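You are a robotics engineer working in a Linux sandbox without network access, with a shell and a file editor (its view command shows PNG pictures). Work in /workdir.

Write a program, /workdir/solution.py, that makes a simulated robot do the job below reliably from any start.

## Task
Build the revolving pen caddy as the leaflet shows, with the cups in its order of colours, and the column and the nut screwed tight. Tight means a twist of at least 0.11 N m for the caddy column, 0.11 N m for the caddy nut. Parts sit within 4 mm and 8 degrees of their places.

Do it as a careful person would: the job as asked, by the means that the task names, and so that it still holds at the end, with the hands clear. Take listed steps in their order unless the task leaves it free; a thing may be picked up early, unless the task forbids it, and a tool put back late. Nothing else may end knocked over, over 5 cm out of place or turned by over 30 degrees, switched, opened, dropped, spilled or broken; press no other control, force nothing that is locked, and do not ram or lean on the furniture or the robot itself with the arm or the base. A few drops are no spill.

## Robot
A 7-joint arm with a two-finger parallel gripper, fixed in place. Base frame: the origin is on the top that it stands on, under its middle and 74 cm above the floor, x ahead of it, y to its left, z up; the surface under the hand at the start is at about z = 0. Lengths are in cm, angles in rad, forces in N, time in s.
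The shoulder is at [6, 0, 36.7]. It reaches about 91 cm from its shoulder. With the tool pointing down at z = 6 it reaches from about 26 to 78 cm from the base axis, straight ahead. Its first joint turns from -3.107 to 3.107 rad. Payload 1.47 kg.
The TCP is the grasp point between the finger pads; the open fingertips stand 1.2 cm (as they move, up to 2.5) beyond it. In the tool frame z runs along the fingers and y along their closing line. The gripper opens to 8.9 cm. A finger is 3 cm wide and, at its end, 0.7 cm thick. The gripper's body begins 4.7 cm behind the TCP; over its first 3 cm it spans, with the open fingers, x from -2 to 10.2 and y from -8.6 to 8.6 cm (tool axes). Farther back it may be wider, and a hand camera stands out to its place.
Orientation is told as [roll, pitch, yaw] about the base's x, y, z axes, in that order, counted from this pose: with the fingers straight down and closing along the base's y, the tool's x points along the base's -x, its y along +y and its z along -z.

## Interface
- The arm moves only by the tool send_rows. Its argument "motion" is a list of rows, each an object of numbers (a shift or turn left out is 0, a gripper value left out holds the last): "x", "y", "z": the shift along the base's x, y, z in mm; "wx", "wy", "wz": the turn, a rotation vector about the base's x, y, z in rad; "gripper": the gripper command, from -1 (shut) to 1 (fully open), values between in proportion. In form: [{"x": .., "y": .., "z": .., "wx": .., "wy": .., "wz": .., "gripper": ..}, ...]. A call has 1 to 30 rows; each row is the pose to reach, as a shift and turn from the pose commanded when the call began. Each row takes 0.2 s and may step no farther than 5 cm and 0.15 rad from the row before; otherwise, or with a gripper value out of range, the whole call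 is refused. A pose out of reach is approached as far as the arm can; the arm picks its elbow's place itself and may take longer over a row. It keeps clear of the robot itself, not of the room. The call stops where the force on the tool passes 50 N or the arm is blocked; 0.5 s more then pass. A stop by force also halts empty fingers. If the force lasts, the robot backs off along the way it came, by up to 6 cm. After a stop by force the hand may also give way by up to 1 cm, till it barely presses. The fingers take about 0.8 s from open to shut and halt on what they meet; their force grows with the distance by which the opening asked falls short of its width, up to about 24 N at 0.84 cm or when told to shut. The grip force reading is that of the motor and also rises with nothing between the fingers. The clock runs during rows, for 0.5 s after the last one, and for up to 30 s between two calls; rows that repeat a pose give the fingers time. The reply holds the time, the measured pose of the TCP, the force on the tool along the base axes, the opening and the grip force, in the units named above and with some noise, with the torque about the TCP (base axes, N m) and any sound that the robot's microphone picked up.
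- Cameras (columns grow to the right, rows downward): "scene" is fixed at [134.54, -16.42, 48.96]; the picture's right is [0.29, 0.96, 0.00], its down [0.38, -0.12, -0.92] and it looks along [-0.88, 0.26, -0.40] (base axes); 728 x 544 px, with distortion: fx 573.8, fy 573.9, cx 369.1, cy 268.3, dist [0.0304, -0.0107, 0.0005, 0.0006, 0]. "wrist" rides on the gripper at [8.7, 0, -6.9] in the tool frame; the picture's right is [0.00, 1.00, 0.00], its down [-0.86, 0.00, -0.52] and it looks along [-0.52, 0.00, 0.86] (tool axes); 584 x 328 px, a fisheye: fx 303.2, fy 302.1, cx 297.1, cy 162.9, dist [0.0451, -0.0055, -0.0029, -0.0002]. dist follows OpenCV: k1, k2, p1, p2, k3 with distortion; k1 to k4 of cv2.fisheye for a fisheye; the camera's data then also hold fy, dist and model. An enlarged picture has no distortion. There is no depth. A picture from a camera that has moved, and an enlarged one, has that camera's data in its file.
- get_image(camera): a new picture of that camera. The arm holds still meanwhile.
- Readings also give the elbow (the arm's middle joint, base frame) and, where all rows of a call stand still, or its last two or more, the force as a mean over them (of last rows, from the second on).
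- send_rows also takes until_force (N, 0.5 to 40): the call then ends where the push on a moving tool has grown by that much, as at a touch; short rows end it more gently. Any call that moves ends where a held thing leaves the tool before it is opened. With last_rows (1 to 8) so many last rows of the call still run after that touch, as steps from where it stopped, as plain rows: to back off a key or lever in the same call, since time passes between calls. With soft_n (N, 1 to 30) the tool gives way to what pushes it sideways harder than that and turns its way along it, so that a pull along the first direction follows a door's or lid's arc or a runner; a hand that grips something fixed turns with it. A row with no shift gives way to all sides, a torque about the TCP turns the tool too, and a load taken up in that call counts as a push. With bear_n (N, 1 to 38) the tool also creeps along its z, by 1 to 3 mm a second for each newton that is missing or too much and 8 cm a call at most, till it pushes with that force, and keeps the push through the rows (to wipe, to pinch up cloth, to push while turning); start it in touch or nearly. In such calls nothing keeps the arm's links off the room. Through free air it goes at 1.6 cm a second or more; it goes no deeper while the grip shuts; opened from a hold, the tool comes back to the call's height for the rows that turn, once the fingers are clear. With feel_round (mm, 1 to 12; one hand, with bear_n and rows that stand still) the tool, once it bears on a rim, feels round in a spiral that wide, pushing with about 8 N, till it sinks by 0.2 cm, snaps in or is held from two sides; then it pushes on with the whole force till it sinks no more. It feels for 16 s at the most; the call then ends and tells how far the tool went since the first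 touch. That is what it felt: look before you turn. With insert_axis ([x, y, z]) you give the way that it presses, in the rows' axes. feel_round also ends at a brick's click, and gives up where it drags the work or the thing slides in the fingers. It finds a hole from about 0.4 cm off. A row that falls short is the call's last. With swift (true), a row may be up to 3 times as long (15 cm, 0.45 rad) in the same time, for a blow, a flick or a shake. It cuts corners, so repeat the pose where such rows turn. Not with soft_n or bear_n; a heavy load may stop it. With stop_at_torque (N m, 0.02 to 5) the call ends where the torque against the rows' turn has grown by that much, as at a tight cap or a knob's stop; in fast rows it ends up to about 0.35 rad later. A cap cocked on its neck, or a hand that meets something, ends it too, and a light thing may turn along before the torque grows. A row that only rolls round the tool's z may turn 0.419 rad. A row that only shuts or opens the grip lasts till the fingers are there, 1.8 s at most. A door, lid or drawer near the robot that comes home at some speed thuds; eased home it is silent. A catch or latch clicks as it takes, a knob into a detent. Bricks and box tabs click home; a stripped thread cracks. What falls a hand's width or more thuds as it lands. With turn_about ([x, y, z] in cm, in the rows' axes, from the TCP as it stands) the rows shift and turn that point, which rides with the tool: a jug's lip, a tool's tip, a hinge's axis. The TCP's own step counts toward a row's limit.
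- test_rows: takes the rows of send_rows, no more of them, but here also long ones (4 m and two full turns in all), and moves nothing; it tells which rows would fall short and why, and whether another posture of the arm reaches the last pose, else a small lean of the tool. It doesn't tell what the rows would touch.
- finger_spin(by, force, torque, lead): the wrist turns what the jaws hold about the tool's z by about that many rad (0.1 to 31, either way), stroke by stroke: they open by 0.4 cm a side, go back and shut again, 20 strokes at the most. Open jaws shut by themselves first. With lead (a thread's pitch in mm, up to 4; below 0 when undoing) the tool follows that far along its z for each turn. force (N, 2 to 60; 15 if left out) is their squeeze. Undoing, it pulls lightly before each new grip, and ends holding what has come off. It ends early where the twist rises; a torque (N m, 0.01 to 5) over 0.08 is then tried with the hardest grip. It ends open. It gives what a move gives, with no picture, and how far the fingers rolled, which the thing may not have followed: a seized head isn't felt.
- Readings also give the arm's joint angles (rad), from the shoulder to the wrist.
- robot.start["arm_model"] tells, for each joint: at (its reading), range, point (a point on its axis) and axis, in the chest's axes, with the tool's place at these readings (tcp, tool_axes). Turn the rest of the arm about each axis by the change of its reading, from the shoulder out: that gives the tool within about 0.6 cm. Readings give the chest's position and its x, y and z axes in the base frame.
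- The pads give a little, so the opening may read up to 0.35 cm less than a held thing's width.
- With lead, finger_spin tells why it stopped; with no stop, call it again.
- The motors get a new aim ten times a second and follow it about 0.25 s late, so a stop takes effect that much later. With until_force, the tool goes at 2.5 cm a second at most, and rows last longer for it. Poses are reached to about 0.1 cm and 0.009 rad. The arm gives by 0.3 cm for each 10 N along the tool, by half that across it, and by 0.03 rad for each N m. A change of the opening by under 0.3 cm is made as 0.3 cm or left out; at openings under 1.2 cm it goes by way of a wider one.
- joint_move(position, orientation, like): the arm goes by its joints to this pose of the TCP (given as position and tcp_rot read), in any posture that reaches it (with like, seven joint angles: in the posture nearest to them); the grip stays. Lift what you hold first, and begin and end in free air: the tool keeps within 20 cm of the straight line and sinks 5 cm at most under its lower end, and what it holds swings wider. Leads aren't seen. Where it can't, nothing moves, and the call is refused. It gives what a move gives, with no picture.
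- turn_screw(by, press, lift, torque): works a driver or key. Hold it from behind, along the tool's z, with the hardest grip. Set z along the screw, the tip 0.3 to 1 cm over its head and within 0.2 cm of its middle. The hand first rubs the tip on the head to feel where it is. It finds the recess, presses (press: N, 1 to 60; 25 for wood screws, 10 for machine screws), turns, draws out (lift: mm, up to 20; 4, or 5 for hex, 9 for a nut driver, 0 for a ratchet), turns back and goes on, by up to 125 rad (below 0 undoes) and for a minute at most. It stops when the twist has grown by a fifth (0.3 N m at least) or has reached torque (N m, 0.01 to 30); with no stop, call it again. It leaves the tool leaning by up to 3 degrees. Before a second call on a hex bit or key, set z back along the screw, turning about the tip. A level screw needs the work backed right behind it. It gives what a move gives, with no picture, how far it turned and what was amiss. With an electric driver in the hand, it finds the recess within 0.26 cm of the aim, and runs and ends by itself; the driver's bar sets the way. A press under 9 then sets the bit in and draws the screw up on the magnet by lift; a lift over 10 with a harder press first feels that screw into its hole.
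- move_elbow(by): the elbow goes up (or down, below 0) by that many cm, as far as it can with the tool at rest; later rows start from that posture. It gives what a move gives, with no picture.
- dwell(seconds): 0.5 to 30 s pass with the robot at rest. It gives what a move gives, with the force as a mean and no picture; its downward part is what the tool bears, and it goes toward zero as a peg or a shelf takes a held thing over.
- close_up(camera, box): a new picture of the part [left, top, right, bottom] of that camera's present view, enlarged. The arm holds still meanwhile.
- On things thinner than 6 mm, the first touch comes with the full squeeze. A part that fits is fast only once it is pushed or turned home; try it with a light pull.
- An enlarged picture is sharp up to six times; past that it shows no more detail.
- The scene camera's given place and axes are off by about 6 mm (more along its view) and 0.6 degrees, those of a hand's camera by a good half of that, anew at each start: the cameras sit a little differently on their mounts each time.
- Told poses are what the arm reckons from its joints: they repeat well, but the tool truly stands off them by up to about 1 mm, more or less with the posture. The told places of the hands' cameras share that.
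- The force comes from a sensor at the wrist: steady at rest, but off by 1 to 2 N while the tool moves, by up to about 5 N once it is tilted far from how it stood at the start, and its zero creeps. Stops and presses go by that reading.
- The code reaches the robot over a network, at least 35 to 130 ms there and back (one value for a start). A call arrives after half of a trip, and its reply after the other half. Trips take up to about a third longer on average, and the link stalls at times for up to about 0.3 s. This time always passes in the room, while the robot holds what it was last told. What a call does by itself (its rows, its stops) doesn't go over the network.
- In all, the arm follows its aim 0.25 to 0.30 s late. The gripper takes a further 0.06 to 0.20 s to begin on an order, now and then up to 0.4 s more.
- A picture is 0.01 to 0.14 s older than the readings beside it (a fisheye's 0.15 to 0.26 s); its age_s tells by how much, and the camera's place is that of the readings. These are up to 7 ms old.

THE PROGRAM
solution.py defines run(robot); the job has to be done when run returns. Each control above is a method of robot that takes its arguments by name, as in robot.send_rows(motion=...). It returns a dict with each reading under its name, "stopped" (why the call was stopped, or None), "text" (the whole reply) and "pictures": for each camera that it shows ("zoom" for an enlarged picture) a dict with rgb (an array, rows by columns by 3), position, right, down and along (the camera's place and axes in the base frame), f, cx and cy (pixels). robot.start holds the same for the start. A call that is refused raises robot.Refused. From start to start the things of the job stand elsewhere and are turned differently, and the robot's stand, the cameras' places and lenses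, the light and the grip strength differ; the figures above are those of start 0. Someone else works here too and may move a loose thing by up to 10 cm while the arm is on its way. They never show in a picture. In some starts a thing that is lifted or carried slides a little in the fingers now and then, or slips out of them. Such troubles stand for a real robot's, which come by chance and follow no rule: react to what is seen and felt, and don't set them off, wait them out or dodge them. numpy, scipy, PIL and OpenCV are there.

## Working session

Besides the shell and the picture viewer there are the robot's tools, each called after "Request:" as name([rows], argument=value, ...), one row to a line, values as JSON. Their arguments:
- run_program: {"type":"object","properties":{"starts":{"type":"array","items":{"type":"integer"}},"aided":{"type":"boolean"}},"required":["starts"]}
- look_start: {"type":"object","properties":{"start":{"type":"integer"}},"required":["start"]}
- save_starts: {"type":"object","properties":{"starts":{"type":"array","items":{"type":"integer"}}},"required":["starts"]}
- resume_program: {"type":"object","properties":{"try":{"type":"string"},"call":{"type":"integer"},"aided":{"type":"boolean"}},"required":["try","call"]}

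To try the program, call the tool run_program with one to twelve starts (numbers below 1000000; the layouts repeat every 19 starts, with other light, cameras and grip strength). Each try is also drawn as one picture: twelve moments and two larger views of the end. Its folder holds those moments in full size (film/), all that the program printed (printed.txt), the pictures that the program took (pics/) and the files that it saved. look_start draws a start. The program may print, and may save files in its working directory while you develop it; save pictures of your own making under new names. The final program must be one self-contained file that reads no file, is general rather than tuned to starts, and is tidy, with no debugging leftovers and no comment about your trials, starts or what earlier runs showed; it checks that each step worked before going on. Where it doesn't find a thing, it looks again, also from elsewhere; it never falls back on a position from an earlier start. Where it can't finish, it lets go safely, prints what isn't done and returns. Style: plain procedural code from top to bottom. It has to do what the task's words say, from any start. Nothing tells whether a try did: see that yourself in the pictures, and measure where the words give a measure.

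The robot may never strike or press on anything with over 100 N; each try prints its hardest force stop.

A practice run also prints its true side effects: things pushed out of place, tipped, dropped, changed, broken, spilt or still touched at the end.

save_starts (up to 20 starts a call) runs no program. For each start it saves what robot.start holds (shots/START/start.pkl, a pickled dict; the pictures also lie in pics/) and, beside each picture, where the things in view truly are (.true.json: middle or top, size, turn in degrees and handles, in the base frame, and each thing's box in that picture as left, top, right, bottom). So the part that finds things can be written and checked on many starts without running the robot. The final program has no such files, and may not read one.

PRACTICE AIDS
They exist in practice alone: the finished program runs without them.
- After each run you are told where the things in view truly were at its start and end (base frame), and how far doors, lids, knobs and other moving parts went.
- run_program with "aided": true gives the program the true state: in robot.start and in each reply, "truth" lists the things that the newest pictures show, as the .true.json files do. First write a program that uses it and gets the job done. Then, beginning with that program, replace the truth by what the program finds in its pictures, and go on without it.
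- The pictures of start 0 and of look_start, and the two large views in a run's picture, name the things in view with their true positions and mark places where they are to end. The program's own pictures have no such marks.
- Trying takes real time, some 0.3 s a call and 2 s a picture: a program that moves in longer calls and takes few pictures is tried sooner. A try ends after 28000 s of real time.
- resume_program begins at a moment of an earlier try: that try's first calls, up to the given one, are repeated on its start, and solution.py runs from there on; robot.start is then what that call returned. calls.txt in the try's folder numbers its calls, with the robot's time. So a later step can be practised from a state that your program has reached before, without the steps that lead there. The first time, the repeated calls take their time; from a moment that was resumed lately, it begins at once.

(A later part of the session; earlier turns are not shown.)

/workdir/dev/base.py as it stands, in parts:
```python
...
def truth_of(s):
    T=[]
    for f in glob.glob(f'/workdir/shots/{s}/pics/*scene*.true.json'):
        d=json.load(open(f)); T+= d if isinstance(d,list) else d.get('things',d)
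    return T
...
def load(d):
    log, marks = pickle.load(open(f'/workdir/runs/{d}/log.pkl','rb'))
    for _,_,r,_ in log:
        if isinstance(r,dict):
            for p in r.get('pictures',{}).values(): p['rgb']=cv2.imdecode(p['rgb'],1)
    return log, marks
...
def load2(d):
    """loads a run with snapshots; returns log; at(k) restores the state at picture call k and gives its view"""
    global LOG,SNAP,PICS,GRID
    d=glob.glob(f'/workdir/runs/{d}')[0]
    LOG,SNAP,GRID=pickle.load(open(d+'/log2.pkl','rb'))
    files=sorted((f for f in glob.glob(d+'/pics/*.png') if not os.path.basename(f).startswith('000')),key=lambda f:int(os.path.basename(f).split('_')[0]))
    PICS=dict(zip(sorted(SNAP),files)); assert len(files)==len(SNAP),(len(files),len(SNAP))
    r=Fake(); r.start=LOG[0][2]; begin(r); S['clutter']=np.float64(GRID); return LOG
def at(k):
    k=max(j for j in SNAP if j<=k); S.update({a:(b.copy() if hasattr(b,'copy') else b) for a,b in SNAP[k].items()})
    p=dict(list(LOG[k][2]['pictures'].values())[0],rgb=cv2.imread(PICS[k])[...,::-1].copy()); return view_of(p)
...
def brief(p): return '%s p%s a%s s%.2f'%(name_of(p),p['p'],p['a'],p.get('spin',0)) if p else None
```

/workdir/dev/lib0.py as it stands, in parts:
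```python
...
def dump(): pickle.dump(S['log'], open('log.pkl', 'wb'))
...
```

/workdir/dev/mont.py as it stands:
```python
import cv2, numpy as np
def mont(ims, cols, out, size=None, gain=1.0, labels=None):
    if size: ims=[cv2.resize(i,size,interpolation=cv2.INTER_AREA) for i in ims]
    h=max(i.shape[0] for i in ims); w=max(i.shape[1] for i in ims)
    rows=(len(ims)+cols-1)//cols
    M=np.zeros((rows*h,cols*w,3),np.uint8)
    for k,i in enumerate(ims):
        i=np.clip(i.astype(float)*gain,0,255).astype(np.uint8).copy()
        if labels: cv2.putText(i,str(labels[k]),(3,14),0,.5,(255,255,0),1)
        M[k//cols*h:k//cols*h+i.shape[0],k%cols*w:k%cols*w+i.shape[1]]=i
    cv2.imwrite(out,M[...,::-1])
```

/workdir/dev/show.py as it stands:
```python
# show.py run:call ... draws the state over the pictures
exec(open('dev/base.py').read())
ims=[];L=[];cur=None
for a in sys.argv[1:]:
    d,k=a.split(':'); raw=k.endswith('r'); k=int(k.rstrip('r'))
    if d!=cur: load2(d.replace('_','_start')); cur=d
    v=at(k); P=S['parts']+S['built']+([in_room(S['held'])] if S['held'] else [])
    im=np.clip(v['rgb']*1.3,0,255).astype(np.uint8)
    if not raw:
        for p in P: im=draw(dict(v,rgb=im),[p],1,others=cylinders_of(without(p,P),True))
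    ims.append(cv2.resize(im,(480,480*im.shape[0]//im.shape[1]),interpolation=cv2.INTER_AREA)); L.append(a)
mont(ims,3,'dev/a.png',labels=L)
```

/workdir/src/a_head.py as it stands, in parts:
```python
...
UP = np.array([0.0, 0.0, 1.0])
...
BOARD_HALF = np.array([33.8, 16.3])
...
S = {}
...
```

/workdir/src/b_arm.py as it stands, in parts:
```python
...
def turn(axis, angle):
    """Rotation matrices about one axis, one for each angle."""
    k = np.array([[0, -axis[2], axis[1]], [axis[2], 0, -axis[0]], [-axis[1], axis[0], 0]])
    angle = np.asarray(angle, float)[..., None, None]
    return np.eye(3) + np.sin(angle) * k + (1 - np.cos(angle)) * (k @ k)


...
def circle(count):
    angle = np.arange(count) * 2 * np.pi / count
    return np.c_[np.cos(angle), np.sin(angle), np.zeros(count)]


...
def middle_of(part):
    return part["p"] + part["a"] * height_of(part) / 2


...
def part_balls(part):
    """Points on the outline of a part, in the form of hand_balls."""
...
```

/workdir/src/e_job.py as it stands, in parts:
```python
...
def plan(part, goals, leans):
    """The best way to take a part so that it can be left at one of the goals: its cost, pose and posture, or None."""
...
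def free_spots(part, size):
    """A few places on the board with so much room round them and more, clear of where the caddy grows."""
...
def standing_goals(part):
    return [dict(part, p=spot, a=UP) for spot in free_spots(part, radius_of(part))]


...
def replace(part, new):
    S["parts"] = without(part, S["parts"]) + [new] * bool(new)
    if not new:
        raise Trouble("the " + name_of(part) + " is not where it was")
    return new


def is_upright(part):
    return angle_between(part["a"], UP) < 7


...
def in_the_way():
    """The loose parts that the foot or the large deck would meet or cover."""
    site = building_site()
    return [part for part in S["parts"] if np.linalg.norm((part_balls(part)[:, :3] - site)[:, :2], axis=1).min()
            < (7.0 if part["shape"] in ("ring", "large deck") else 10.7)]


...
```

```bash
cd /workdir; for s in 23 26 27 29 30 31 34 35 37 38 51 55; do echo "== $s"; grep -E "TROUBLE|STOP|REFUSED|FAILED|survey" runs/012_start$s/events.txt | grep -v "twist at the wrist\|torque" | cut -c1-150; done
```

```text
== 23
  41 survey 15 missing []
  93 TROUBLE the fingers missed the large deck
 106 survey 14 missing []
 123 TROUBLE dev drop large deck
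 136 survey 14 missing []
 175 STOP send_rows stopped in row 6: the held thing left the tool; the commanded pose is now the measured one
 175 TROUBLE the collar is not in the fingers
 195 survey 13 missing []
 209 STOP send_rows stopped in row 6: the held thing left the tool; the commanded pose is now the measured one
 209 TROUBLE the collar is not in the fingers
 229 survey 13 missing []
 267 TROUBLE dev drop column
 280 survey 12 missing []
 320 TROUBLE dev drop blue cup
 333 survey 11 missing []
 494 REFUSED joint_move it found no way there; nothing moved
== 26
  92 survey 15 missing []
 169 TROUBLE dev drop large deck
 182 survey 14 missing []
 245 TROUBLE dev drop column
 258 survey 12 missing []
 468 REFUSED joint_move it found no way there; nothing moved
 516 TROUBLE dev drop pot
 529 survey 4 missing []
 612 STOP send_rows stopped in row 5: the held thing left the tool; the commanded pose is now the measured one
 612 TROUBLE the pot is not in the fingers
 632 survey 1 missing []
 647 REFUSED joint_move it found no way there; nothing moved
== 27
  47 survey 15 missing []
  86 REFUSED joint_move it found no way there; nothing moved
 178 TROUBLE dev drop column
 191 survey 12 missing []
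 324 TROUBLE dev drop orange cup
 337 survey 7 missing []
 376 TROUBLE dev drop small deck
 389 survey 6 missing []
== 29
  54 survey 15 missing []
  59 TROUBLE there is no way to grip the pot
  72 survey 15 missing []
  75 TROUBLE there is no way to grip the pot
  88 survey 15 missing []
  91 TROUBLE there is no way to grip the pot
 104 survey 15 missing []
 174 TROUBLE there is no way to grip the collar
 187 survey 13 missing []
 190 TROUBLE there is no way to grip the collar
 203 survey 13 missing []
 206 TROUBLE there is no way to grip the collar
 219 survey 13 missing []
 222 TROUBLE there is no way to grip the collar
 235 survey 13 missing []
 238 TROUBLE there is no way to grip the collar
    if _n[0] > _MAX_TROUBLES: raise RuntimeError('dev limit')
== 30
  47 survey 15 missing []
 142 TROUBLE dev drop column
 185 survey 12 missing []
 226 TROUBLE dev drop blue cup
 239 survey 11 missing []
 356 TROUBLE the orange cup does not sit in its place
 369 survey 7 missing []
 469 TROUBLE dev drop pot
 482 survey 4 missing []
 594 REFUSED joint_move it found no way there; nothing moved
== 31
  35 survey 15 missing []
 161 TROUBLE dev drop blue cup
 174 survey 11 missing []
 236 TROUBLE dev drop yellow cup
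 249 survey 9 missing []
 411 TROUBLE dev drop pot
 424 survey 4 missing []
== 34
  41 survey 15 missing []
 141 TROUBLE dev drop column
 264 survey 11 missing [('column', 'steel')]
 267 TROUBLE the column is not to be found
 347 survey 12 missing []
 456 TROUBLE dev drop red cup
 469 survey 8 missing []
 529 TROUBLE dev drop small deck
 542 survey 6 missing []
== 35
  48 survey 15 missing []
 147 TROUBLE dev drop column
 160 survey 12 missing []
 245 STOP joint_move the held thing left the tool; the commanded pose is now the measured one
 245 TROUBLE the arm was the held thing left the tool; the commanded pose is now the measured one
 258 survey 9 missing []
 298 TROUBLE dev drop red cup
 311 survey 8 missing []
 402 TROUBLE dev drop nut
 415 survey 5 missing []
 436 REFUSED joint_move it found no way there; nothing moved
== 37
 104 survey 15 missing []
 137 TROUBLE dev drop ring
 150 survey 15 missing []
 187 TROUBLE dev drop large deck
 200 survey 14 missing []
 262 TROUBLE dev drop column
 275 survey 12 missing []
 424 TROUBLE there is no way to set the red cup down
 425 TROUBLE there is no way to set the red cup down
 442 survey 8 missing []
 550 TROUBLE the fingers missed the nut
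 563 survey 5 missing []
 576 TROUBLE the fingers missed the nut
 589 survey 5 missing []
 602 TROUBLE the fingers missed the nut
 615 survey 5 missing []
 630 REFUSED joint_move it found no way there; nothing moved
== 38
  41 survey 15 missing []
 118 TROUBLE dev drop collar
 131 survey 13 missing []
 169 TROUBLE dev drop column
 182 survey 12 missing []
 222 TROUBLE dev drop blue cup
 235 survey 11 missing []
 387 TROUBLE there is no way to grip the nut
 400 survey 5 missing []
 403 TROUBLE there is no way to grip the nut
 416 survey 5 missing []
 419 TROUBLE there is no way to grip the nut
 432 survey 5 missing []
 435 TROUBLE there is no way to grip the nut
 448 survey 5 missing []
 451 TROUBLE there is no way to grip the nut
    if _n[0] > _MAX_TROUBLES: raise RuntimeError('dev limit')
== 51
  58 survey 15 missing []
  71 TROUBLE dev drop pot
  84 survey 15 missing []
 190 TROUBLE dev drop column
 213 REFUSED joint_move it found no way there; nothing moved
 217 REFUSED joint_move it found no way there; nothing moved
 227 REFUSED joint_move it found no way there; nothing moved
 318 survey 11 missing [('column', 'steel')]
 321 TROUBLE the column is not to be found
 363 REFUSED joint_move it found no way there; nothing moved
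 368 REFUSED joint_move it found no way there; nothing moved
 455 survey 11 missing [('column', 'steel')]
 459 TROUBLE the column is not to be found
 472 survey 12 missing []
 560 TROUBLE dev drop yellow cup
 573 survey 9 missing []
 614 REFUSED joint_move it found no way there; nothing moved
 798 REFUSED joint_move it found no way there; nothing moved
== 55
  42 survey 15 missing []
  96 STOP send_rows stopped in row 4: the held thing left the tool; the commanded pose is now the measured one
  98 TROUBLE dev drop large deck
 111 survey 14 missing []
 148 STOP send_rows stopped in row 6: the held thing left the tool; the commanded pose is now the measured one
 148 TROUBLE the collar is not in the fingers
 161 survey 13 missing []
 176 STOP joint_move the held thing left the tool; the commanded pose is now the measured one
 176 TROUBLE the arm was the held thing left the tool; the commanded pose is now the measured one
 189 survey 13 missing []
 227 TROUBLE dev drop column
 351 survey 11 missing [('column', 'steel')]
 354 TROUBLE the column is not to be found
 419 REFUSED joint_move it found no way there; nothing moved
 482 survey 11 missing [('column', 'steel')]
 485 TROUBLE the column is not to be found
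 616 survey 11 missing [('column', 'steel')]
 619 TROUBLE the column is not to be found
 740 REFUSED joint_move it found no way there; nothing moved
 746 survey 11 missing [('column', 'steel')]
 749 TROUBLE the column is not to be found
    if _n[0] > _MAX_TROUBLES: raise RuntimeError('dev limit')
```

```bash
cd /workdir; sed -n 1,60p runs/012_start29/events.txt | cut -c1-170; ls runs/012_start29; python dev/show.py 012_29:54 012_29:58 012_29:72 012_29:173 012_29:173r 012_29:187
```

```text
  41 inspect pot p[31.46 32.56  1.33] t92 -> pot p[31.26 29.49  1.62] t90
  47 inspect collar p[84.51 22.04  0.76] t29 -> collar p[84.43 22.09  0.65] t28
  54 inspect nut p[12.16 21.27  1.27] t97 -> nut p[12.09 21.21  1.48] t90
  54 survey 15 missing []
  59 measure pot p[38.86 10.5   0.9 ] t0 moved [-0.17 -0.04  0.01]
  59 TROUBLE there is no way to grip the pot
  72 refit_caddy True [49.84  6.29  0.9 ] [] 0.58 384
  72 survey 15 missing []
  75 refit_caddy True [49.88  6.5   0.9 ] [] 0.69 206
  75 TROUBLE there is no way to grip the pot
  88 refit_caddy True [49.94  6.6   0.9 ] [] 0.64 372
  88 survey 15 missing []
  91 refit_caddy True [49.88  6.49  0.9 ] [] 0.70 207
  91 TROUBLE there is no way to grip the pot
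 104 refit_caddy True [49.83  6.33  0.9 ] [] 0.59 375
 104 survey 15 missing []
 107 refit_caddy True [49.88  6.5   0.9 ] [] 0.70 206
 111 measure pot p[38.86 10.49  0.91] t0 moved [-0.   -0.01  0.01]
 115 is_between_fingers True 0.79 89 [-0.    0.    0.02]
 117 grip pot step None w 3.20 tilt 0.23 held [0.02 0.   4.  ] [ 0. -0. -1.]
 124 measure_held [-0.01 -0.05  4.02] [ 0.  0. -1.] 0.68
 126 lower pot -0.01 True
 133 measure ring p[52.64 23.14  0.9 ] t0 moved [-0.1  -0.01 -0.01]
 137 is_between_fingers True 0.84 108 [ 0.02  0.01 -0.  ]
 139 grip ring step 1 w 4.04 tilt 0.16 held [-0.04 -0.    2.52] [-0. -0. -1.]
 145 measure_held [-0.11  0.    2.58] [ 0.01 -0.   -1.  ] 0.77
 145 refit_caddy True [49.88  6.47  0.9 ] [] 0.67 127
 148 lower ring -0.05 True
 153 refit_caddy True [49.9  6.5  0.9] [] 0.81 79
 153 is_seated ring True 0.84 79 [-0.03  0.01 -0.03]
 156 measure large deck p[73.37  5.49  0.92] t0 moved [-0.05 -0.12  0.02]
 160 is_between_fingers True 0.66 597 [ 0.02 -0.01  0.05]
 162 grip large deck step 2 w 3.20 tilt 0.29 held [0.02 0.   3.84] [-0.  0. -1.]
 167 measure_held [-0.01  0.03  3.78] [ 0. -0. -1.] 0.54
 167 refit_caddy True [49.9  6.5  0.9] [] 0.00 0
 169 lower large deck 0.11 True
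 174 refit_caddy True [49.93  6.51  0.9 ] [0.18] 0.61 810
 174 is_seated large deck True 0.63 811 [0.   0.01 0.07]
 174 TROUBLE there is no way to grip the collar
 187 refit_caddy True [49.88  6.38  0.9 ] [0.16] 0.39 1796
 187 survey 13 missing []
 190 refit_caddy True [49.93  6.52  0.9 ] [0.18] 0.62 875
 190 TROUBLE there is no way to grip the collar
 203 refit_caddy True [49.94  6.48  0.9 ] [0.17] 0.34 1777
 203 survey 13 missing []
 206 refit_caddy True [49.94  6.51  0.9 ] [0.18] 0.64 854
 206 TROUBLE there is no way to grip the collar
 219 refit_caddy True [49.83  6.35  0.9 ] [0.18] 0.38 1804
 219 survey 13 missing []
 222 refit_caddy True [49.93  6.52  0.9 ] [0.18] 0.62 875
 222 TROUBLE there is no way to grip the collar
 235 refit_caddy True [49.88  6.47  0.9 ] [0.18] 0.33 1776
 235 survey 13 missing []
 238 refit_caddy True [49.95  6.5   0.9 ] [0.18] 0.63 857
 238 TROUBLE there is no way to grip the collar
 238 Traceback (most recent call last):
  File "solution.py", line 1678, in build
    advance(steps_left()[0])
    ~~~~~~~^^^^^^^^^^^^^^^^^
  File "solution.py", line 1628, in advance
calls.txt
events.txt
film
film.png
log2.pkl
pics
printed.txt
solution.py
```

View /workdir/dev/a.png

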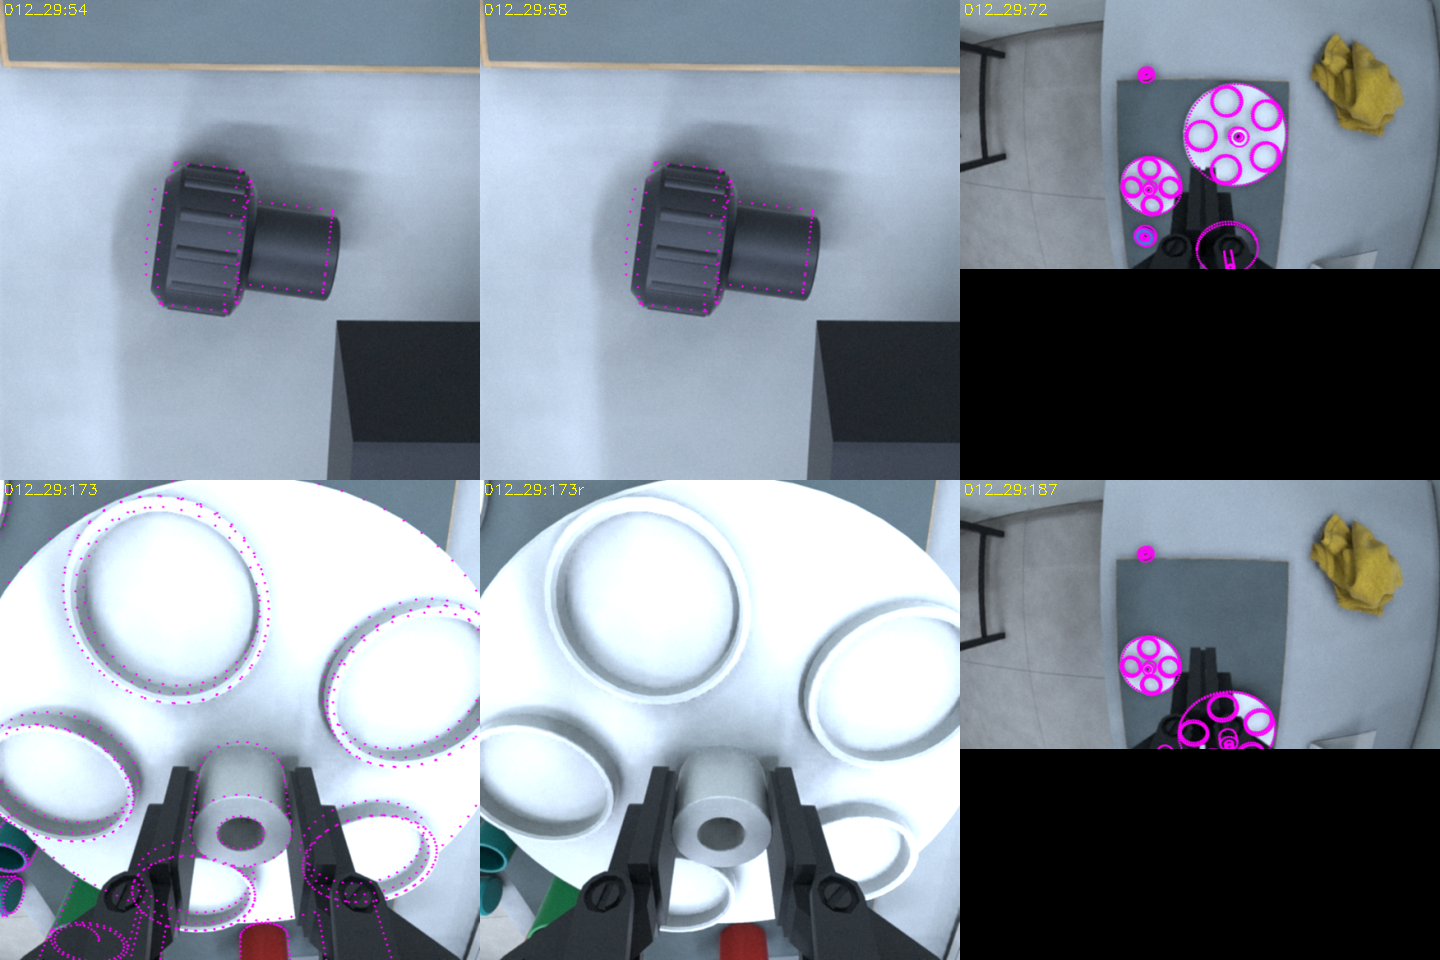

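```bash
cd /workdir; cat > dev/mkmap2.py <<'EOF'
exec(open('dev/base.py').read())
import re
for d in sys.argv[1:]:
    s=int(d.split('start')[1])%19
    load2(d); ev=open(f'runs/{d}/events.txt').read().split('\n')
    k=[int(e[:4]) for e in ev if ' survey ' in e][0]
    k=min(j for j in SNAP if j>k); at(k)
    T=truth_of(s); L=[t for t in T if t['name']=='leaflet' and 'size' in t]
    pickle.dump(({k:S[k] for k in ('parts','boxes','clutter','base')},L[:1]),open(f'/tmp/map{s}.pkl','wb'))
    print(s,len(S['parts']),len(S['done']),S['base'])
EOF
ls /tmp/map*; python dev/mkmap2.py 012_start23 012_start26 012_start27 012_start29 012_start31 012_start34 012_start35; mkdir -p maps; cp /tmp/map*.pkl maps/; python dev/show.py 012_29:12 012_29:15 012_29:18 012_29:21 012_29:59 012_29:47
```

```text
/tmp/map0.pkl
/tmp/map1.pkl
/tmp/map11.pkl
/tmp/map13.pkl
/tmp/map14.pkl
/tmp/map17.pkl
/tmp/map18.pkl
/tmp/map2.pkl
/tmp/map3.pkl
/tmp/map5.pkl
/tmp/map6.pkl
/tmp/map9.pkl
4 15 1 [26.57  9.94  0.9 ]
7 15 1 [26.45  9.96  0.9 ]
8 15 1 [31.57 10.08  0.9 ]
10 15 1 [49.9   6.49  0.9 ]
12 15 1 [31.51 10.06  0.9 ]
15 15 1 [50.01 -3.46  0.9 ]
16 15 1 [31.56  9.9   0.9 ]
```

View /workdir/dev/a.png

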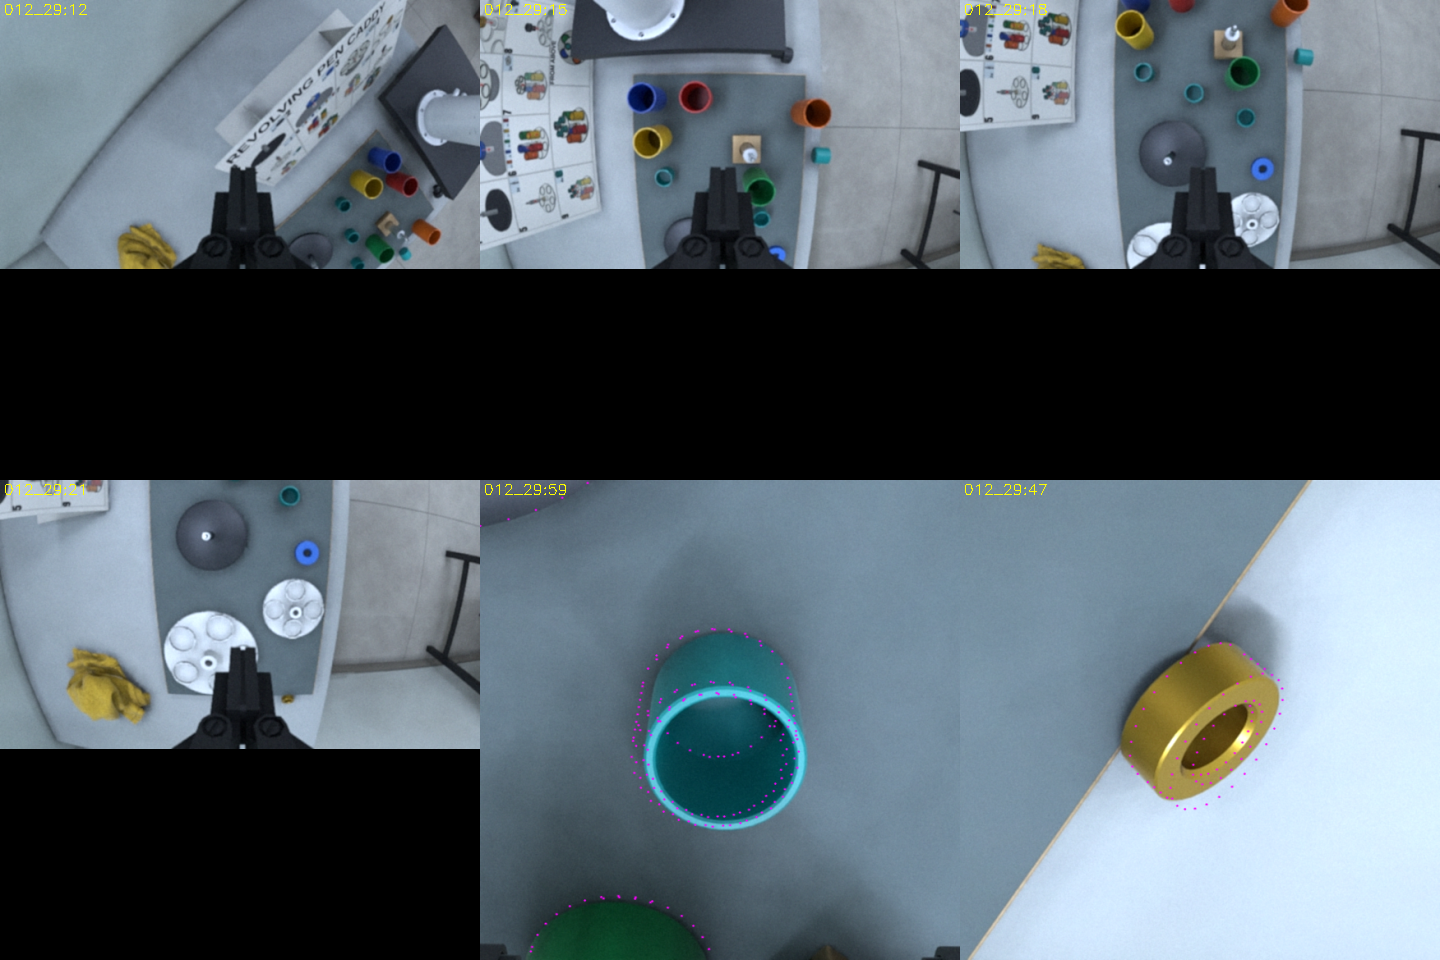

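```bash
cd /workdir; (timeout 550 python dev/simplan.py 4 7 8 10 > /tmp/sp1.txt 2>&1 &) ; timeout 550 python dev/simplan.py 12 15 16 > /tmp/sp2.txt 2>&1; sleep 20; cat /tmp/sp1.txt /tmp/sp2.txt | cut -c1-400
```

```text
4 cpu 46 moves 41 leaf 99 redcup* 0>0; ring 8>8; largedeck 8>8; collar 21>14; yellowcup 14>14; redcup 14>14; nut* 49>45; pot 8>8; pot 8>8
12 cpu 28 moves 46 leaf 99 redcup* 0>0; yellowcup 8>8; redcup 8>8; nut* 38>55; pot 6>0; pot 6>0
15 cpu 30 moves 48 leaf 99 collar 15>21; bluecup 14>14; redcup 21>21; nut* 35>55; pot 8>8; pot 8>8
16 cpu 30 moves 45 leaf 99 orangecup* 0>0; yellowcup 8>8; redcup 8>8; nut* 37>45; pot 8>8; pot 18>0
```

```bash
cd /workdir; cat > dev/t34.py <<'EOF'
exec(open('dev/base.py').read())
ims=[]
for s in range(19):
    M,L=pickle.load(open(f'maps/map{s}.pkl','rb')); m,u,_=M['boxes']['board']
    c=[p for p in M['parts'] if p['shape']=='column'][0]
    if ((c['p']-m)@u)[0]<0: u=u@turn(UP,np.pi)
    k=3.6; im=np.full((int(62*k),int(100*k),3),255,np.uint8)
    f=lambda p:(int((((p-m)@u)[0]+50)*k),int((30-((p-m)@u)[1])*k))
    cv2.polylines(im,[np.array([f(m+u@(np.r_[BOARD_HALF,0]*q)) for q in ([1,1,0],[1,-1,0],[-1,-1,0],[-1,1,0])])],True,(0,0,0))
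    cv2.polylines(im,[np.array([f(np.array(q,float)) for q in ([14,21,0],[14,-14,0],[-14,-14,0],[-14,21,0])])],True,(150,150,150),2)
    cv2.circle(im,f(M['base']),int(6.2*k),(0,0,0),-1)
    C=dict(red=(220,0,0),blue=(0,0,255),green=(0,160,0),yellow=(220,200,0),orange=(255,120,0),teal=(0,180,180),brass=(150,110,0),white=(190,190,190),dark=(90,0,90),steel=(100,100,100))
    for p in M['parts']:
        P=np.array([f(b) for b in part_balls(p)[:,:3]]); cv2.fillConvexPoly(im,cv2.convexHull(P),C[p['colour']])
        if not is_upright(p): cv2.arrowedLine(im,f(middle_of(p)),f(middle_of(p)+7*p['a']),(0,0,0),1)
    cv2.putText(im,str(s),(3,15),0,.5,(255,0,0)); cv2.rectangle(im,(0,0),im.shape[1::-1],(0,0,0)); ims.append(im)
    print(s,'board',m[:2].round(1),round(np.degrees(np.arctan2(u[1,0],u[0,0]))),'robot in board frame',((np.array([0,0,0])-m)@u)[:2].round(0),end=' | ')
mont(ims,4,'dev/a.png')
EOF
python dev/t34.py
```

```text
0 board [50.   8.4] 0 robot in board frame [-50.  -8.] | 1 board [36.4 10.1] 90 robot in board frame [-10.  36.] | 2 board [31.5 10. ] 90 robot in board frame [-10.  31.] | 3 board [41.4 10.1] 90 robot in board frame [-10.  41.] | 4 board [31.6  9.9] 90 robot in board frame [-10.  32.] | 5 board [22.2 29.4] 135 robot in board frame [-5. 36.] | 6 board [50.1 11.4] 180 robot in board frame [50. 11.] | 7 board [31.5 10. ] 90 robot in board frame [-10.  32.] | 8 board [36.5 10.1] 90 robot in board frame [-10.  37.] | 9 board [ 29.3 -41.4] 135 robot in board frame [50. -8.] | 10 board [49.9 11.5] 180 robot in board frame [50. 12.] | 11 board [22.3 29.1] 135 robot in board frame [-5. 36.] | 12 board [36.4 10.1] 90 robot in board frame [-10.  36.] | 13 board [31.5 10. ] 90 robot in board frame [-10.  32.] | 14 board [ 29.3 -41.5] 135 robot in board frame [50.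 -9.] | 15 board [50.1  1.5] -180 robot in board frame [50.  2.] | 16 board [36.5  9.9] 90 robot in board frame [-10.  36.] | 17 board [50.   1.6] 180 robot in board frame [50.  2.] | 18 board [31.5 10. ] 90 robot in board frame [-10.  31.] | 
```

View /workdir/dev/a.png

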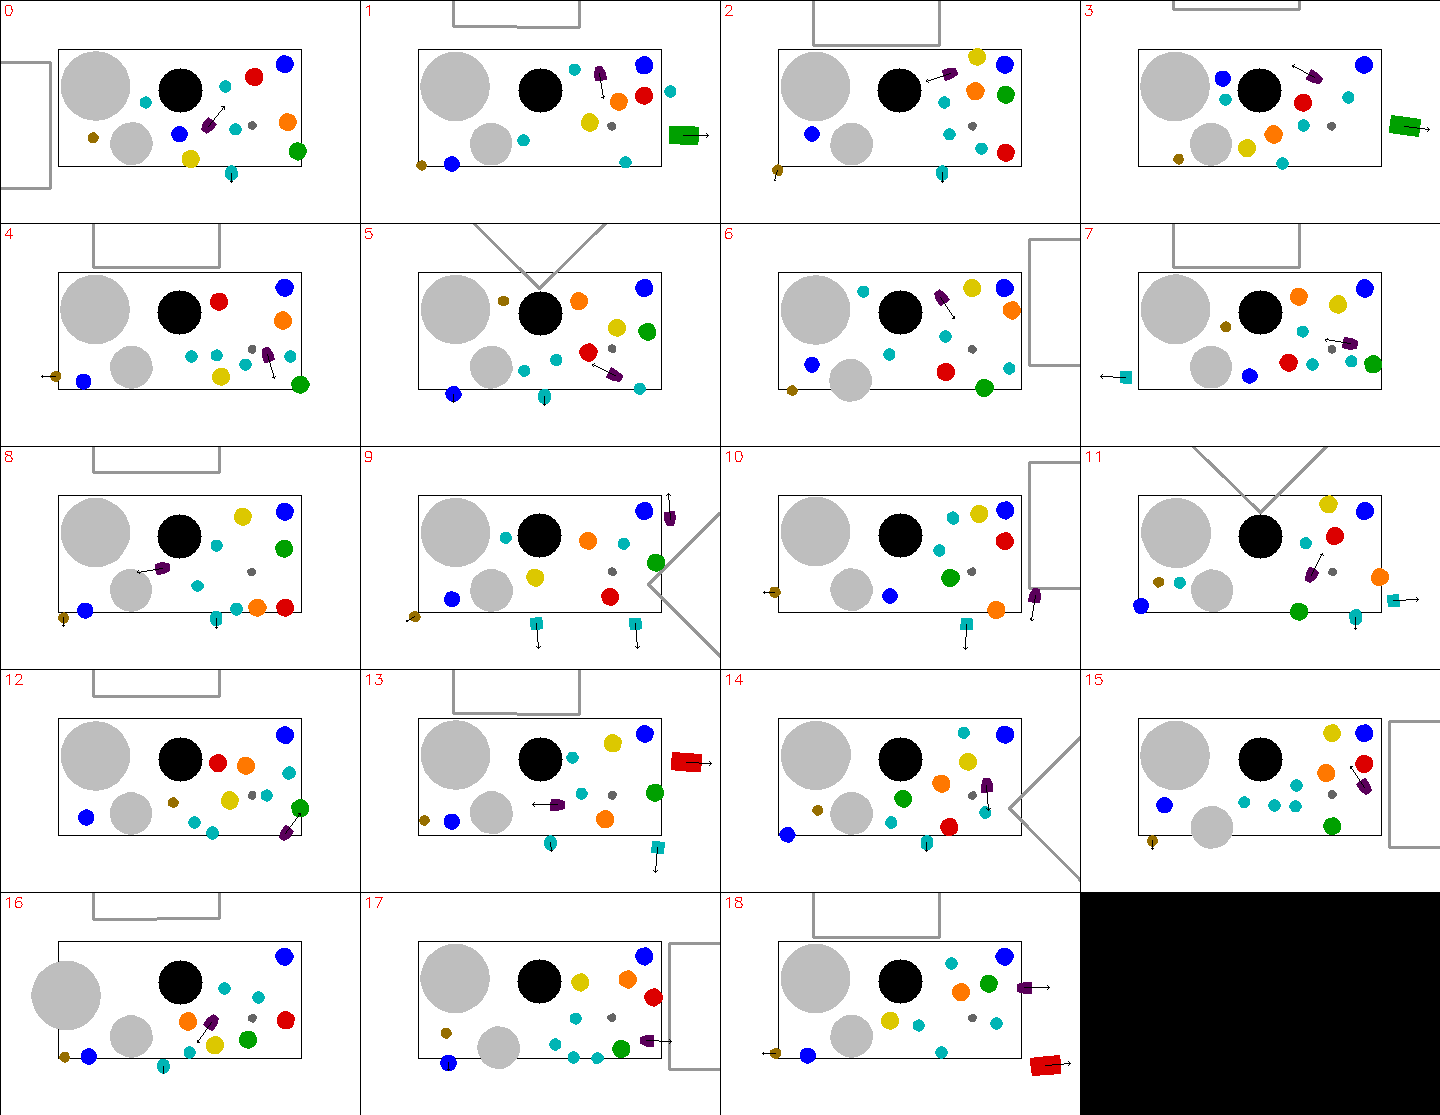

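```bash
cd /workdir; cat /tmp/sp1.txt | cut -c1-400; cat > dev/t35.py <<'EOF'
exec(open('dev/base.py').read())
load2('012_start29'); at(59)
part=min(S['parts'],key=lambda p:np.linalg.norm(p['p']-[38.9,10.5,.9]))
part=replace(part,dict(part,p=np.array([38.86,10.5,.9])))
print(free_spots(part,1.6)); 
for g in standing_goals(part):
    r=plan(part,[g],(0,)); print(g['p'], r and r[0])
print([brief(p) for p in in_the_way()])
EOF
python dev/t35.py
```

```text
4 cpu 46 moves 41 leaf 99 redcup* 0>0; ring 8>8; largedeck 8>8; collar 21>14; yellowcup 14>14; redcup 14>14; nut* 49>45; pot 8>8; pot 8>8
7 cpu 75 moves 56 leaf 99 collar* 0>0; orangecup* 0>0; ring 8>8; largedeck 8>8; collar 8>8; yellowcup 14>14; redcup 14>14; nut_ 1>10; nut* 35>55; pot 8>8; pot* 35>55; pot 8>8
[array([43.22, 25.3 ,  0.9 ]), array([41.72, 19.3 ,  0.9 ]), array([31.22, 23.81,  0.9 ]), array([32.72,  8.81,  0.91])]
[43.22 25.3   0.9 ] None
[41.72 19.3   0.9 ] None
[31.22 23.81  0.9 ] None
[32.72  8.81  0.91] None
['pot p[39.08 10.6   0.89] a[-0.  0.  1.] s0.02', 'pot p[38.86 10.5   0.9 ] a[0. 0. 1.] s0.11']
```

```bash
cd /workdir; cat /tmp/sp1.txt | cut -c1-400 | tail -2; for s in 23 26 27 30 34 35 37 38 51 55; do echo "== $s"; grep -E "column" runs/012_start$s/events.txt | grep -E "TROUBLE|inspect|measure" | cut -c1-130 | head -7; done
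```

```text
7 cpu 75 moves 56 leaf 99 collar* 0>0; orangecup* 0>0; ring 8>8; largedeck 8>8; collar 8>8; yellowcup 14>14; redcup 14>14; nut_ 1>10; nut* 35>55; pot 8>8; pot* 35>55; pot 8>8
8 cpu 28 moves 47 leaf 99 nut* 35>55; pot* 0>0; collar 21>0; yellowcup 8>8; redcup 8>8; pot 6>0; pot 23>0
== 23
 258 measure column p[36.54 29.96  1.3 ] t0 moved [-0.07  0.01 -0.  ]
 267 TROUBLE dev drop column
 287 measure column p[36.58 29.95  1.3 ] t0 moved [ 0.   -0.08 -0.01]
== 26
 236 measure column p[36.45 29.9   1.3 ] t0 moved [-0.14 -0.04 -0.  ]
 245 TROUBLE dev drop column
 265 measure column p[36.51 29.93  1.3 ] t0 moved [ 0.03 -0.08 -0.01]
== 27
 169 measure column p[41.56 30.06  1.3 ] t0 moved [0.1  0.02 0.  ]
 178 TROUBLE dev drop column
 198 measure column p[41.54 30.09  1.3 ] t0 moved [ 0.05 -0.05 -0.  ]
== 30
 133 measure column p[11.65 47.1   1.3 ] t0 moved [-0.05  0.03 -0.  ]
 142 TROUBLE dev drop column
 192 measure column p[11.65 47.14  1.3 ] t0 moved [0.08 0.03 0.  ]
== 34
 132 measure column p[30.01  6.5   1.3 ] t0 moved [0.03 0.14 0.  ]
 141 TROUBLE dev drop column
 163 inspect column p[15.17 16.25  0.72] t24 -> None
 173 inspect column p[78.72 -6.99 19.34] t123 -> None
 183 inspect column p[82.26 19.97  1.3 ] t92 -> None
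 205 inspect column p[ 15.84 -24.37  11.83] t111 -> None
 214 inspect column p[  9.3  -35.42  10.27] t90 -> None
== 35
 138 measure column p[41.57 29.91  1.3 ] t0 moved [-0.08  0.02 -0.01]
 147 TROUBLE dev drop column
 167 measure column p[41.59 29.93  1.3 ] t0 moved [ 0.1  -0.08 -0.01]
== 37
 253 measure column p[36.49 29.96  1.3 ] t0 moved [ 0.01  0.02 -0.01]
 262 TROUBLE dev drop column
 282 measure column p[36.56 29.95  1.3 ] t0 moved [ 0.03 -0.15 -0.01]
== 38
 160 measure column p[69.94  3.49  1.3 ] t0 moved [ 0.01  0.03 -0.  ]
 169 TROUBLE dev drop column
 189 measure column p[69.91  3.46  1.3 ] t0 moved [-0.05 -0.1  -0.01]
== 51
 181 measure column p[36.48 29.94  1.29] t0 moved [-0.03  0.12 -0.01]
 190 TROUBLE dev drop column
 212 inspect column p[ 22.77 -19.73  10.14] t68 -> None
 226 inspect column p[ 18.48 -16.78   8.7 ] t104 -> None
 237 inspect column p[ 25.71 -17.43  20.3 ] t111 -> None
 258 inspect column p[25.76 45.24  0.56] t83 -> None
 268 inspect column p[ 13.91 -12.87   0.74] t87 -> None
== 55
 218 measure column p[30.01  6.6   1.3 ] t0 moved [ 0.1   0.18 -0.01]
 227 TROUBLE dev drop column
 249 inspect column p[14.41 16.35 10.37] t99 -> None
 258 inspect column p[14.41 15.81 10.46] t99 -> None
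 267 inspect column p[22.31 18.72  1.6 ] t95 -> None
 289 inspect column p[15.11 -8.92  0.88] t86 -> None
 298 inspect column p[48.23 19.93  0.98] t89 -> None
```

```bash
cd /workdir; grep -E "^ *(16[0-9]|17[0-9]|19[0-9]|20[0-9]|23[0-9]|24[0-9]) " runs/012_start23/events.txt | grep -v refit | cut -c1-150; echo; grep -E "^ *(8[5-9]|9[0-9]|13[5-9]|14[0-9]|16[0-9]|17[0-9]|19[0-9]|20[0-9]) " runs/012_start55/events.txt | grep -v refit| cut -c1-150; grep -h "left the tool" runs/011_start*/events.txt | cut -c1-120
```

```text
 164 is_seated large deck True 0.69 782 [-0.    0.01  0.  ]
 168 measure collar p[ 44.24 -24.28   0.85] t36 moved [-0.   -0.01 -0.03]
 172 is_between_fingers True 0.82 94 [-0.03 -0.04 -0.01]
 174 grip collar step 3 w 2.72 tilt 21.49 held [ 0.77 -0.    2.47] [ 0.24  0.   -0.97]
 175 STOP send_rows stopped in row 6: the held thing left the tool; the commanded pose is now the measured one
 175 TROUBLE the collar is not in the fingers
 195 inspect collar p[ 43.2  -24.64   0.68] t31 -> collar p[ 43.19 -24.8    0.63] t25
 195 survey 13 missing []
 202 measure collar p[ 43.19 -24.8    0.6 ] t25 moved [-0.   -0.01 -0.03]
 206 is_between_fingers True 0.89 98 [-0.03  0.02 -0.01]
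 208 grip collar step 3 w 2.75 tilt 17.22 held [0.53 0.   2.59] [ 0.14  0.   -0.99]
 209 STOP send_rows stopped in row 6: the held thing left the tool; the commanded pose is now the measured one
 209 TROUBLE the collar is not in the fingers
 236 measure collar p[ 43.42 -24.7    0.68] t26 moved [-0.01 -0.   -0.01]
 240 is_between_fingers True 0.88 97 [-0.03 -0.02 -0.02]
 242 grip collar step 3 w 2.79 tilt 17.77 held [0.59 0.   2.51] [ 0.14  0.   -0.99]
 247 measure_held [ 0.61 -0.04  2.53] [ 0.13  0.   -0.99] 0.84
 249 lower collar 0.07 True

  86 is_seated ring True 0.83 78 [-0.02  0.01  0.02]
  89 measure large deck p[73.47 -4.41  0.93] t0 moved [-0.06 -0.09  0.03]
  93 is_between_fingers True 0.68 576 [-0.   -0.    0.06]
  95 grip large deck step 2 w 3.20 tilt 0.18 held [0.04 0.   3.78] [-0.  0. -1.]
  96 STOP send_rows stopped in row 4: the held thing left the tool; the commanded pose is now the measured one
  98 TROUBLE dev drop large deck
 136 is_seated large deck True 0.67 814 [0.01 0.   0.05]
 140 measure collar p[75.98 10.8   0.9 ] t0 moved [ 0.02 -0.09 -0.01]
 145 is_between_fingers True 0.91 98 [-0.04  0.04  0.01]
 147 grip collar step 3 w 2.81 tilt 0.49 held [-0.07  0.    2.67] [ 0.  0. -1.]
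 148 STOP send_rows stopped in row 6: the held thing left the tool; the commanded pose is now the measured one
 148 TROUBLE the collar is not in the fingers
 161 survey 13 missing []
 168 measure collar p[76.03 10.88  0.91] t0 moved [ 0.06 -0.12  0.01]
 172 is_between_fingers True 0.89 98 [ 0.03 -0.   -0.02]
 174 grip collar step 3 w 2.76 tilt 0.00 held [-0.04  0.    2.49] [ 0.  0. -1.]
 176 STOP joint_move the held thing left the tool; the commanded pose is now the measured one
 176 TROUBLE the arm was the held thing left the tool; the commanded pose is now the measured one
 196 measure collar p[70.84  4.13  0.91] t0 moved [ 0.04 -0.07 -0.  ]
 200 is_between_fingers True 0.89 98 [ 0.03  0.03 -0.02]
 202 grip collar step 3 w 2.81 tilt 0.16 held [-0.02  0.    2.63] [ 0.  0. -1.]
 207 measure_held [-0.22  0.05  2.68] [ 0.02  0.   -1.  ] 0.83
 209 lower collar -0.05 True
 571 STOP send_rows stopped in row 5: the held thing left the tool; the commanded pose is now the measured one
 530 STOP send_rows stopped in row 6: the held thing left the tool; the commanded pose is now the measured one
 150 STOP send_rows stopped in row 6: the held thing left the tool; the commanded pose is now the measured one
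```

```bash
cd /workdir; grep -E "^ *(8[0-9]|9[0-3]) " runs/012_start23/events.txt | cut -c1-150; echo;  grep -E "^ *(34[0-9]|35[0-9]|36[0-9]|37[0-9]|38[0-9]) " runs/012_start30/events.txt | cut -c1-150; echo; grep -E "^ *(39[0-9]|4[0-5][0-9]|5[3-9][0-9]|6[0-3][0-9]) " runs/012_start37/events.txt | grep -v "refit\|survey" | cut -c1-150
```

```text
  81 lower ring -0.04 True
  86 refit_caddy True [26.52  9.97  0.9 ] [] 0.84 77
  86 is_seated ring True 0.87 74 [-0.02  0.   -0.06]
  89 measure large deck p[ 25.54 -13.53   0.91] t0 moved [-0.15  0.11  0.01]
  93 TROUBLE the fingers missed the large deck

 342 is_between_fingers True 0.88 119 [ 0.01  0.02 -0.03]
 344 grip orange cup step 9 w 4.80 tilt 0.00 held [-0.02 -0.    7.94] [ 0.  0. -1.]
 349 measure_held [-0.08  0.02  7.98] [ 0.01  0.   -1.  ] 0.85
 349 refit_caddy True [21.73 28.73  0.9 ] [-0.24] 0.00 0
 351 lower orange cup -0.03 True
 356 refit_caddy True [21.76 28.71  0.9 ] [-0.26] 0.76 36
 356 is_seated orange cup False 0.76 36 [-3.6  -5.55  3.77]
 356 TROUBLE the orange cup does not sit in its place
 369 refit_caddy True [21.64 28.7   0.9 ] [-0.25] 0.60 254
 369 survey 7 missing []
 372 refit_caddy True [21.71 28.72  0.9 ] [-0.24] 0.73 167
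 378 refit_caddy True [21.73 28.72  0.9 ] [-0.23] 0.77 56
 378 is_seated orange cup True 0.84 251 [ 0.02  0.05 -0.  ]
 382 measure small deck p[38.85 26.97  0.9 ] t0 moved [-0.13  0.05  0.01]
 386 is_between_fingers True 0.69 459 [ 0.05 -0.02  0.01]
 388 grip small deck step 10 w 2.11 tilt 0.42 held [ 0.02 -0.    3.84] [ 0.01 -0.   -1.  ]

 391 measure_held [5.05 0.07 5.64] [-0.77  0.   -0.63] 0.73
 393 lower red cup -0.11 True
 406 inspect red cup p[22.71 35.47  8.87] t180 -> red cup p[22.76 35.5   8.93] t180
 406 measure red cup p[22.76 35.5   8.93] t180 moved [-0.12 -0.04 -0.02]
 410 measure red cup p[22.76 35.51  8.91] t180 moved [-0.    0.01 -0.02]
 414 is_between_fingers True 0.88 44 [-0.16 -0.14 -0.03]
 416 grip red cup step None w 4.72 tilt 44.98 held [-4.1   0.   -2.36] [ 0.71 -0.    0.71]
 423 measure_held [-4.07 -0.03 -2.51] [0.69 0.01 0.73] 0.84
 424 TROUBLE there is no way to set the red cup down
 425 TROUBLE there is no way to set the red cup down
 451 inspect red cup p[25.25 37.55  3.28] t89 -> red cup p[17.29 37.71  3.32] t90
 455 measure red cup p[17.29 37.71  3.32] t90 moved [0.   0.   0.01]
 459 is_between_fingers True 0.90 74 [-0.01 -0.04  0.02]
 533 measure_held [-0.14  0.03  3.81] [ 0. -0. -1.] 0.59
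 535 lower small deck 0.07 True
 540 is_seated small deck True 0.72 596 [-0.01 -0.    0.07]
 544 measure nut p[28.28 42.7   2.04] t99 moved [ 0. -0.  0.]
 548 is_between_fingers False 0.57 74 [ 0.05  0.75 -0.05]
 550 TROUBLE the fingers missed the nut
 570 measure nut p[28.28 42.7   2.04] t99 moved [ 0.  0. -0.]
 574 is_between_fingers False 0.61 74 [-0.2   0.66 -0.06]
 576 TROUBLE the fingers missed the nut
 596 measure nut p[28.28 42.7   2.04] t98 moved [0.   0.   0.01]
 600 is_between_fingers False 0.61 74 [ 0.33  0.57 -0.05]
 602 TROUBLE the fingers missed the nut
 622 measure nut p[28.29 42.71  2.04] t99 moved [-0.01  0.   -0.01]
 626 is_between_fingers True 0.72 99 [ 0.24  0.04 -0.05]
 628 grip nut step None w 2.92 tilt 43.51 held [2.8  0.   3.88] [-0.82 -0.   -0.57]
 630 REFUSED joint_move it found no way there; nothing moved
 633 follow [-0.48  0.13  0.66  0.01 -0.39 -0.03  0.32]
 636 measure_held [2.67 0.1  3.97] [-0.81 -0.01 -0.59] 0.75
 638 lower nut -0.01 True
```

```bash
cd /workdir; grep -E "red cup" runs/012_start37/events.txt | head -8 | cut -c1-150; python - <<'EOF'
exec(open('dev/base.py').read())
load2('012_start37'); print([k for k in SNAP if 20<k<110 or 370<k<430])
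EOF
python dev/show.py 012_37:544 012_37:548 012_37:574 012_37:626 012_37:423 012_23:92
```

```text
  44 inspect red cup p[50.29 46.62  1.73] t85 -> red cup p[49.46 54.45  2.53] t91
 378 measure red cup p[49.47 54.49  2.59] t92 moved [ 0.03  0.04 -0.02]
 384 grip red cup step None w 4.79 tilt 37.12 held [5.17 0.   5.3 ] [-0.82 -0.   -0.58]
 393 lower red cup -0.11 True
 406 inspect red cup p[22.71 35.47  8.87] t180 -> red cup p[22.76 35.5   8.93] t180
 406 measure red cup p[22.76 35.5   8.93] t180 moved [-0.12 -0.04 -0.02]
 410 measure red cup p[22.76 35.51  8.91] t180 moved [-0.    0.01 -0.02]
 416 grip red cup step None w 4.72 tilt 44.98 held [-4.1   0.   -2.36] [ 0.71 -0.    0.71]
[22, 25, 28, 31, 34, 37, 40, 44, 50, 53, 57, 60, 63, 66, 70, 73, 76, 81, 85, 88, 91, 94, 97, 101, 104, 108, 373, 378, 382, 391, 400, 403, 406, 410, 414, 423]
```

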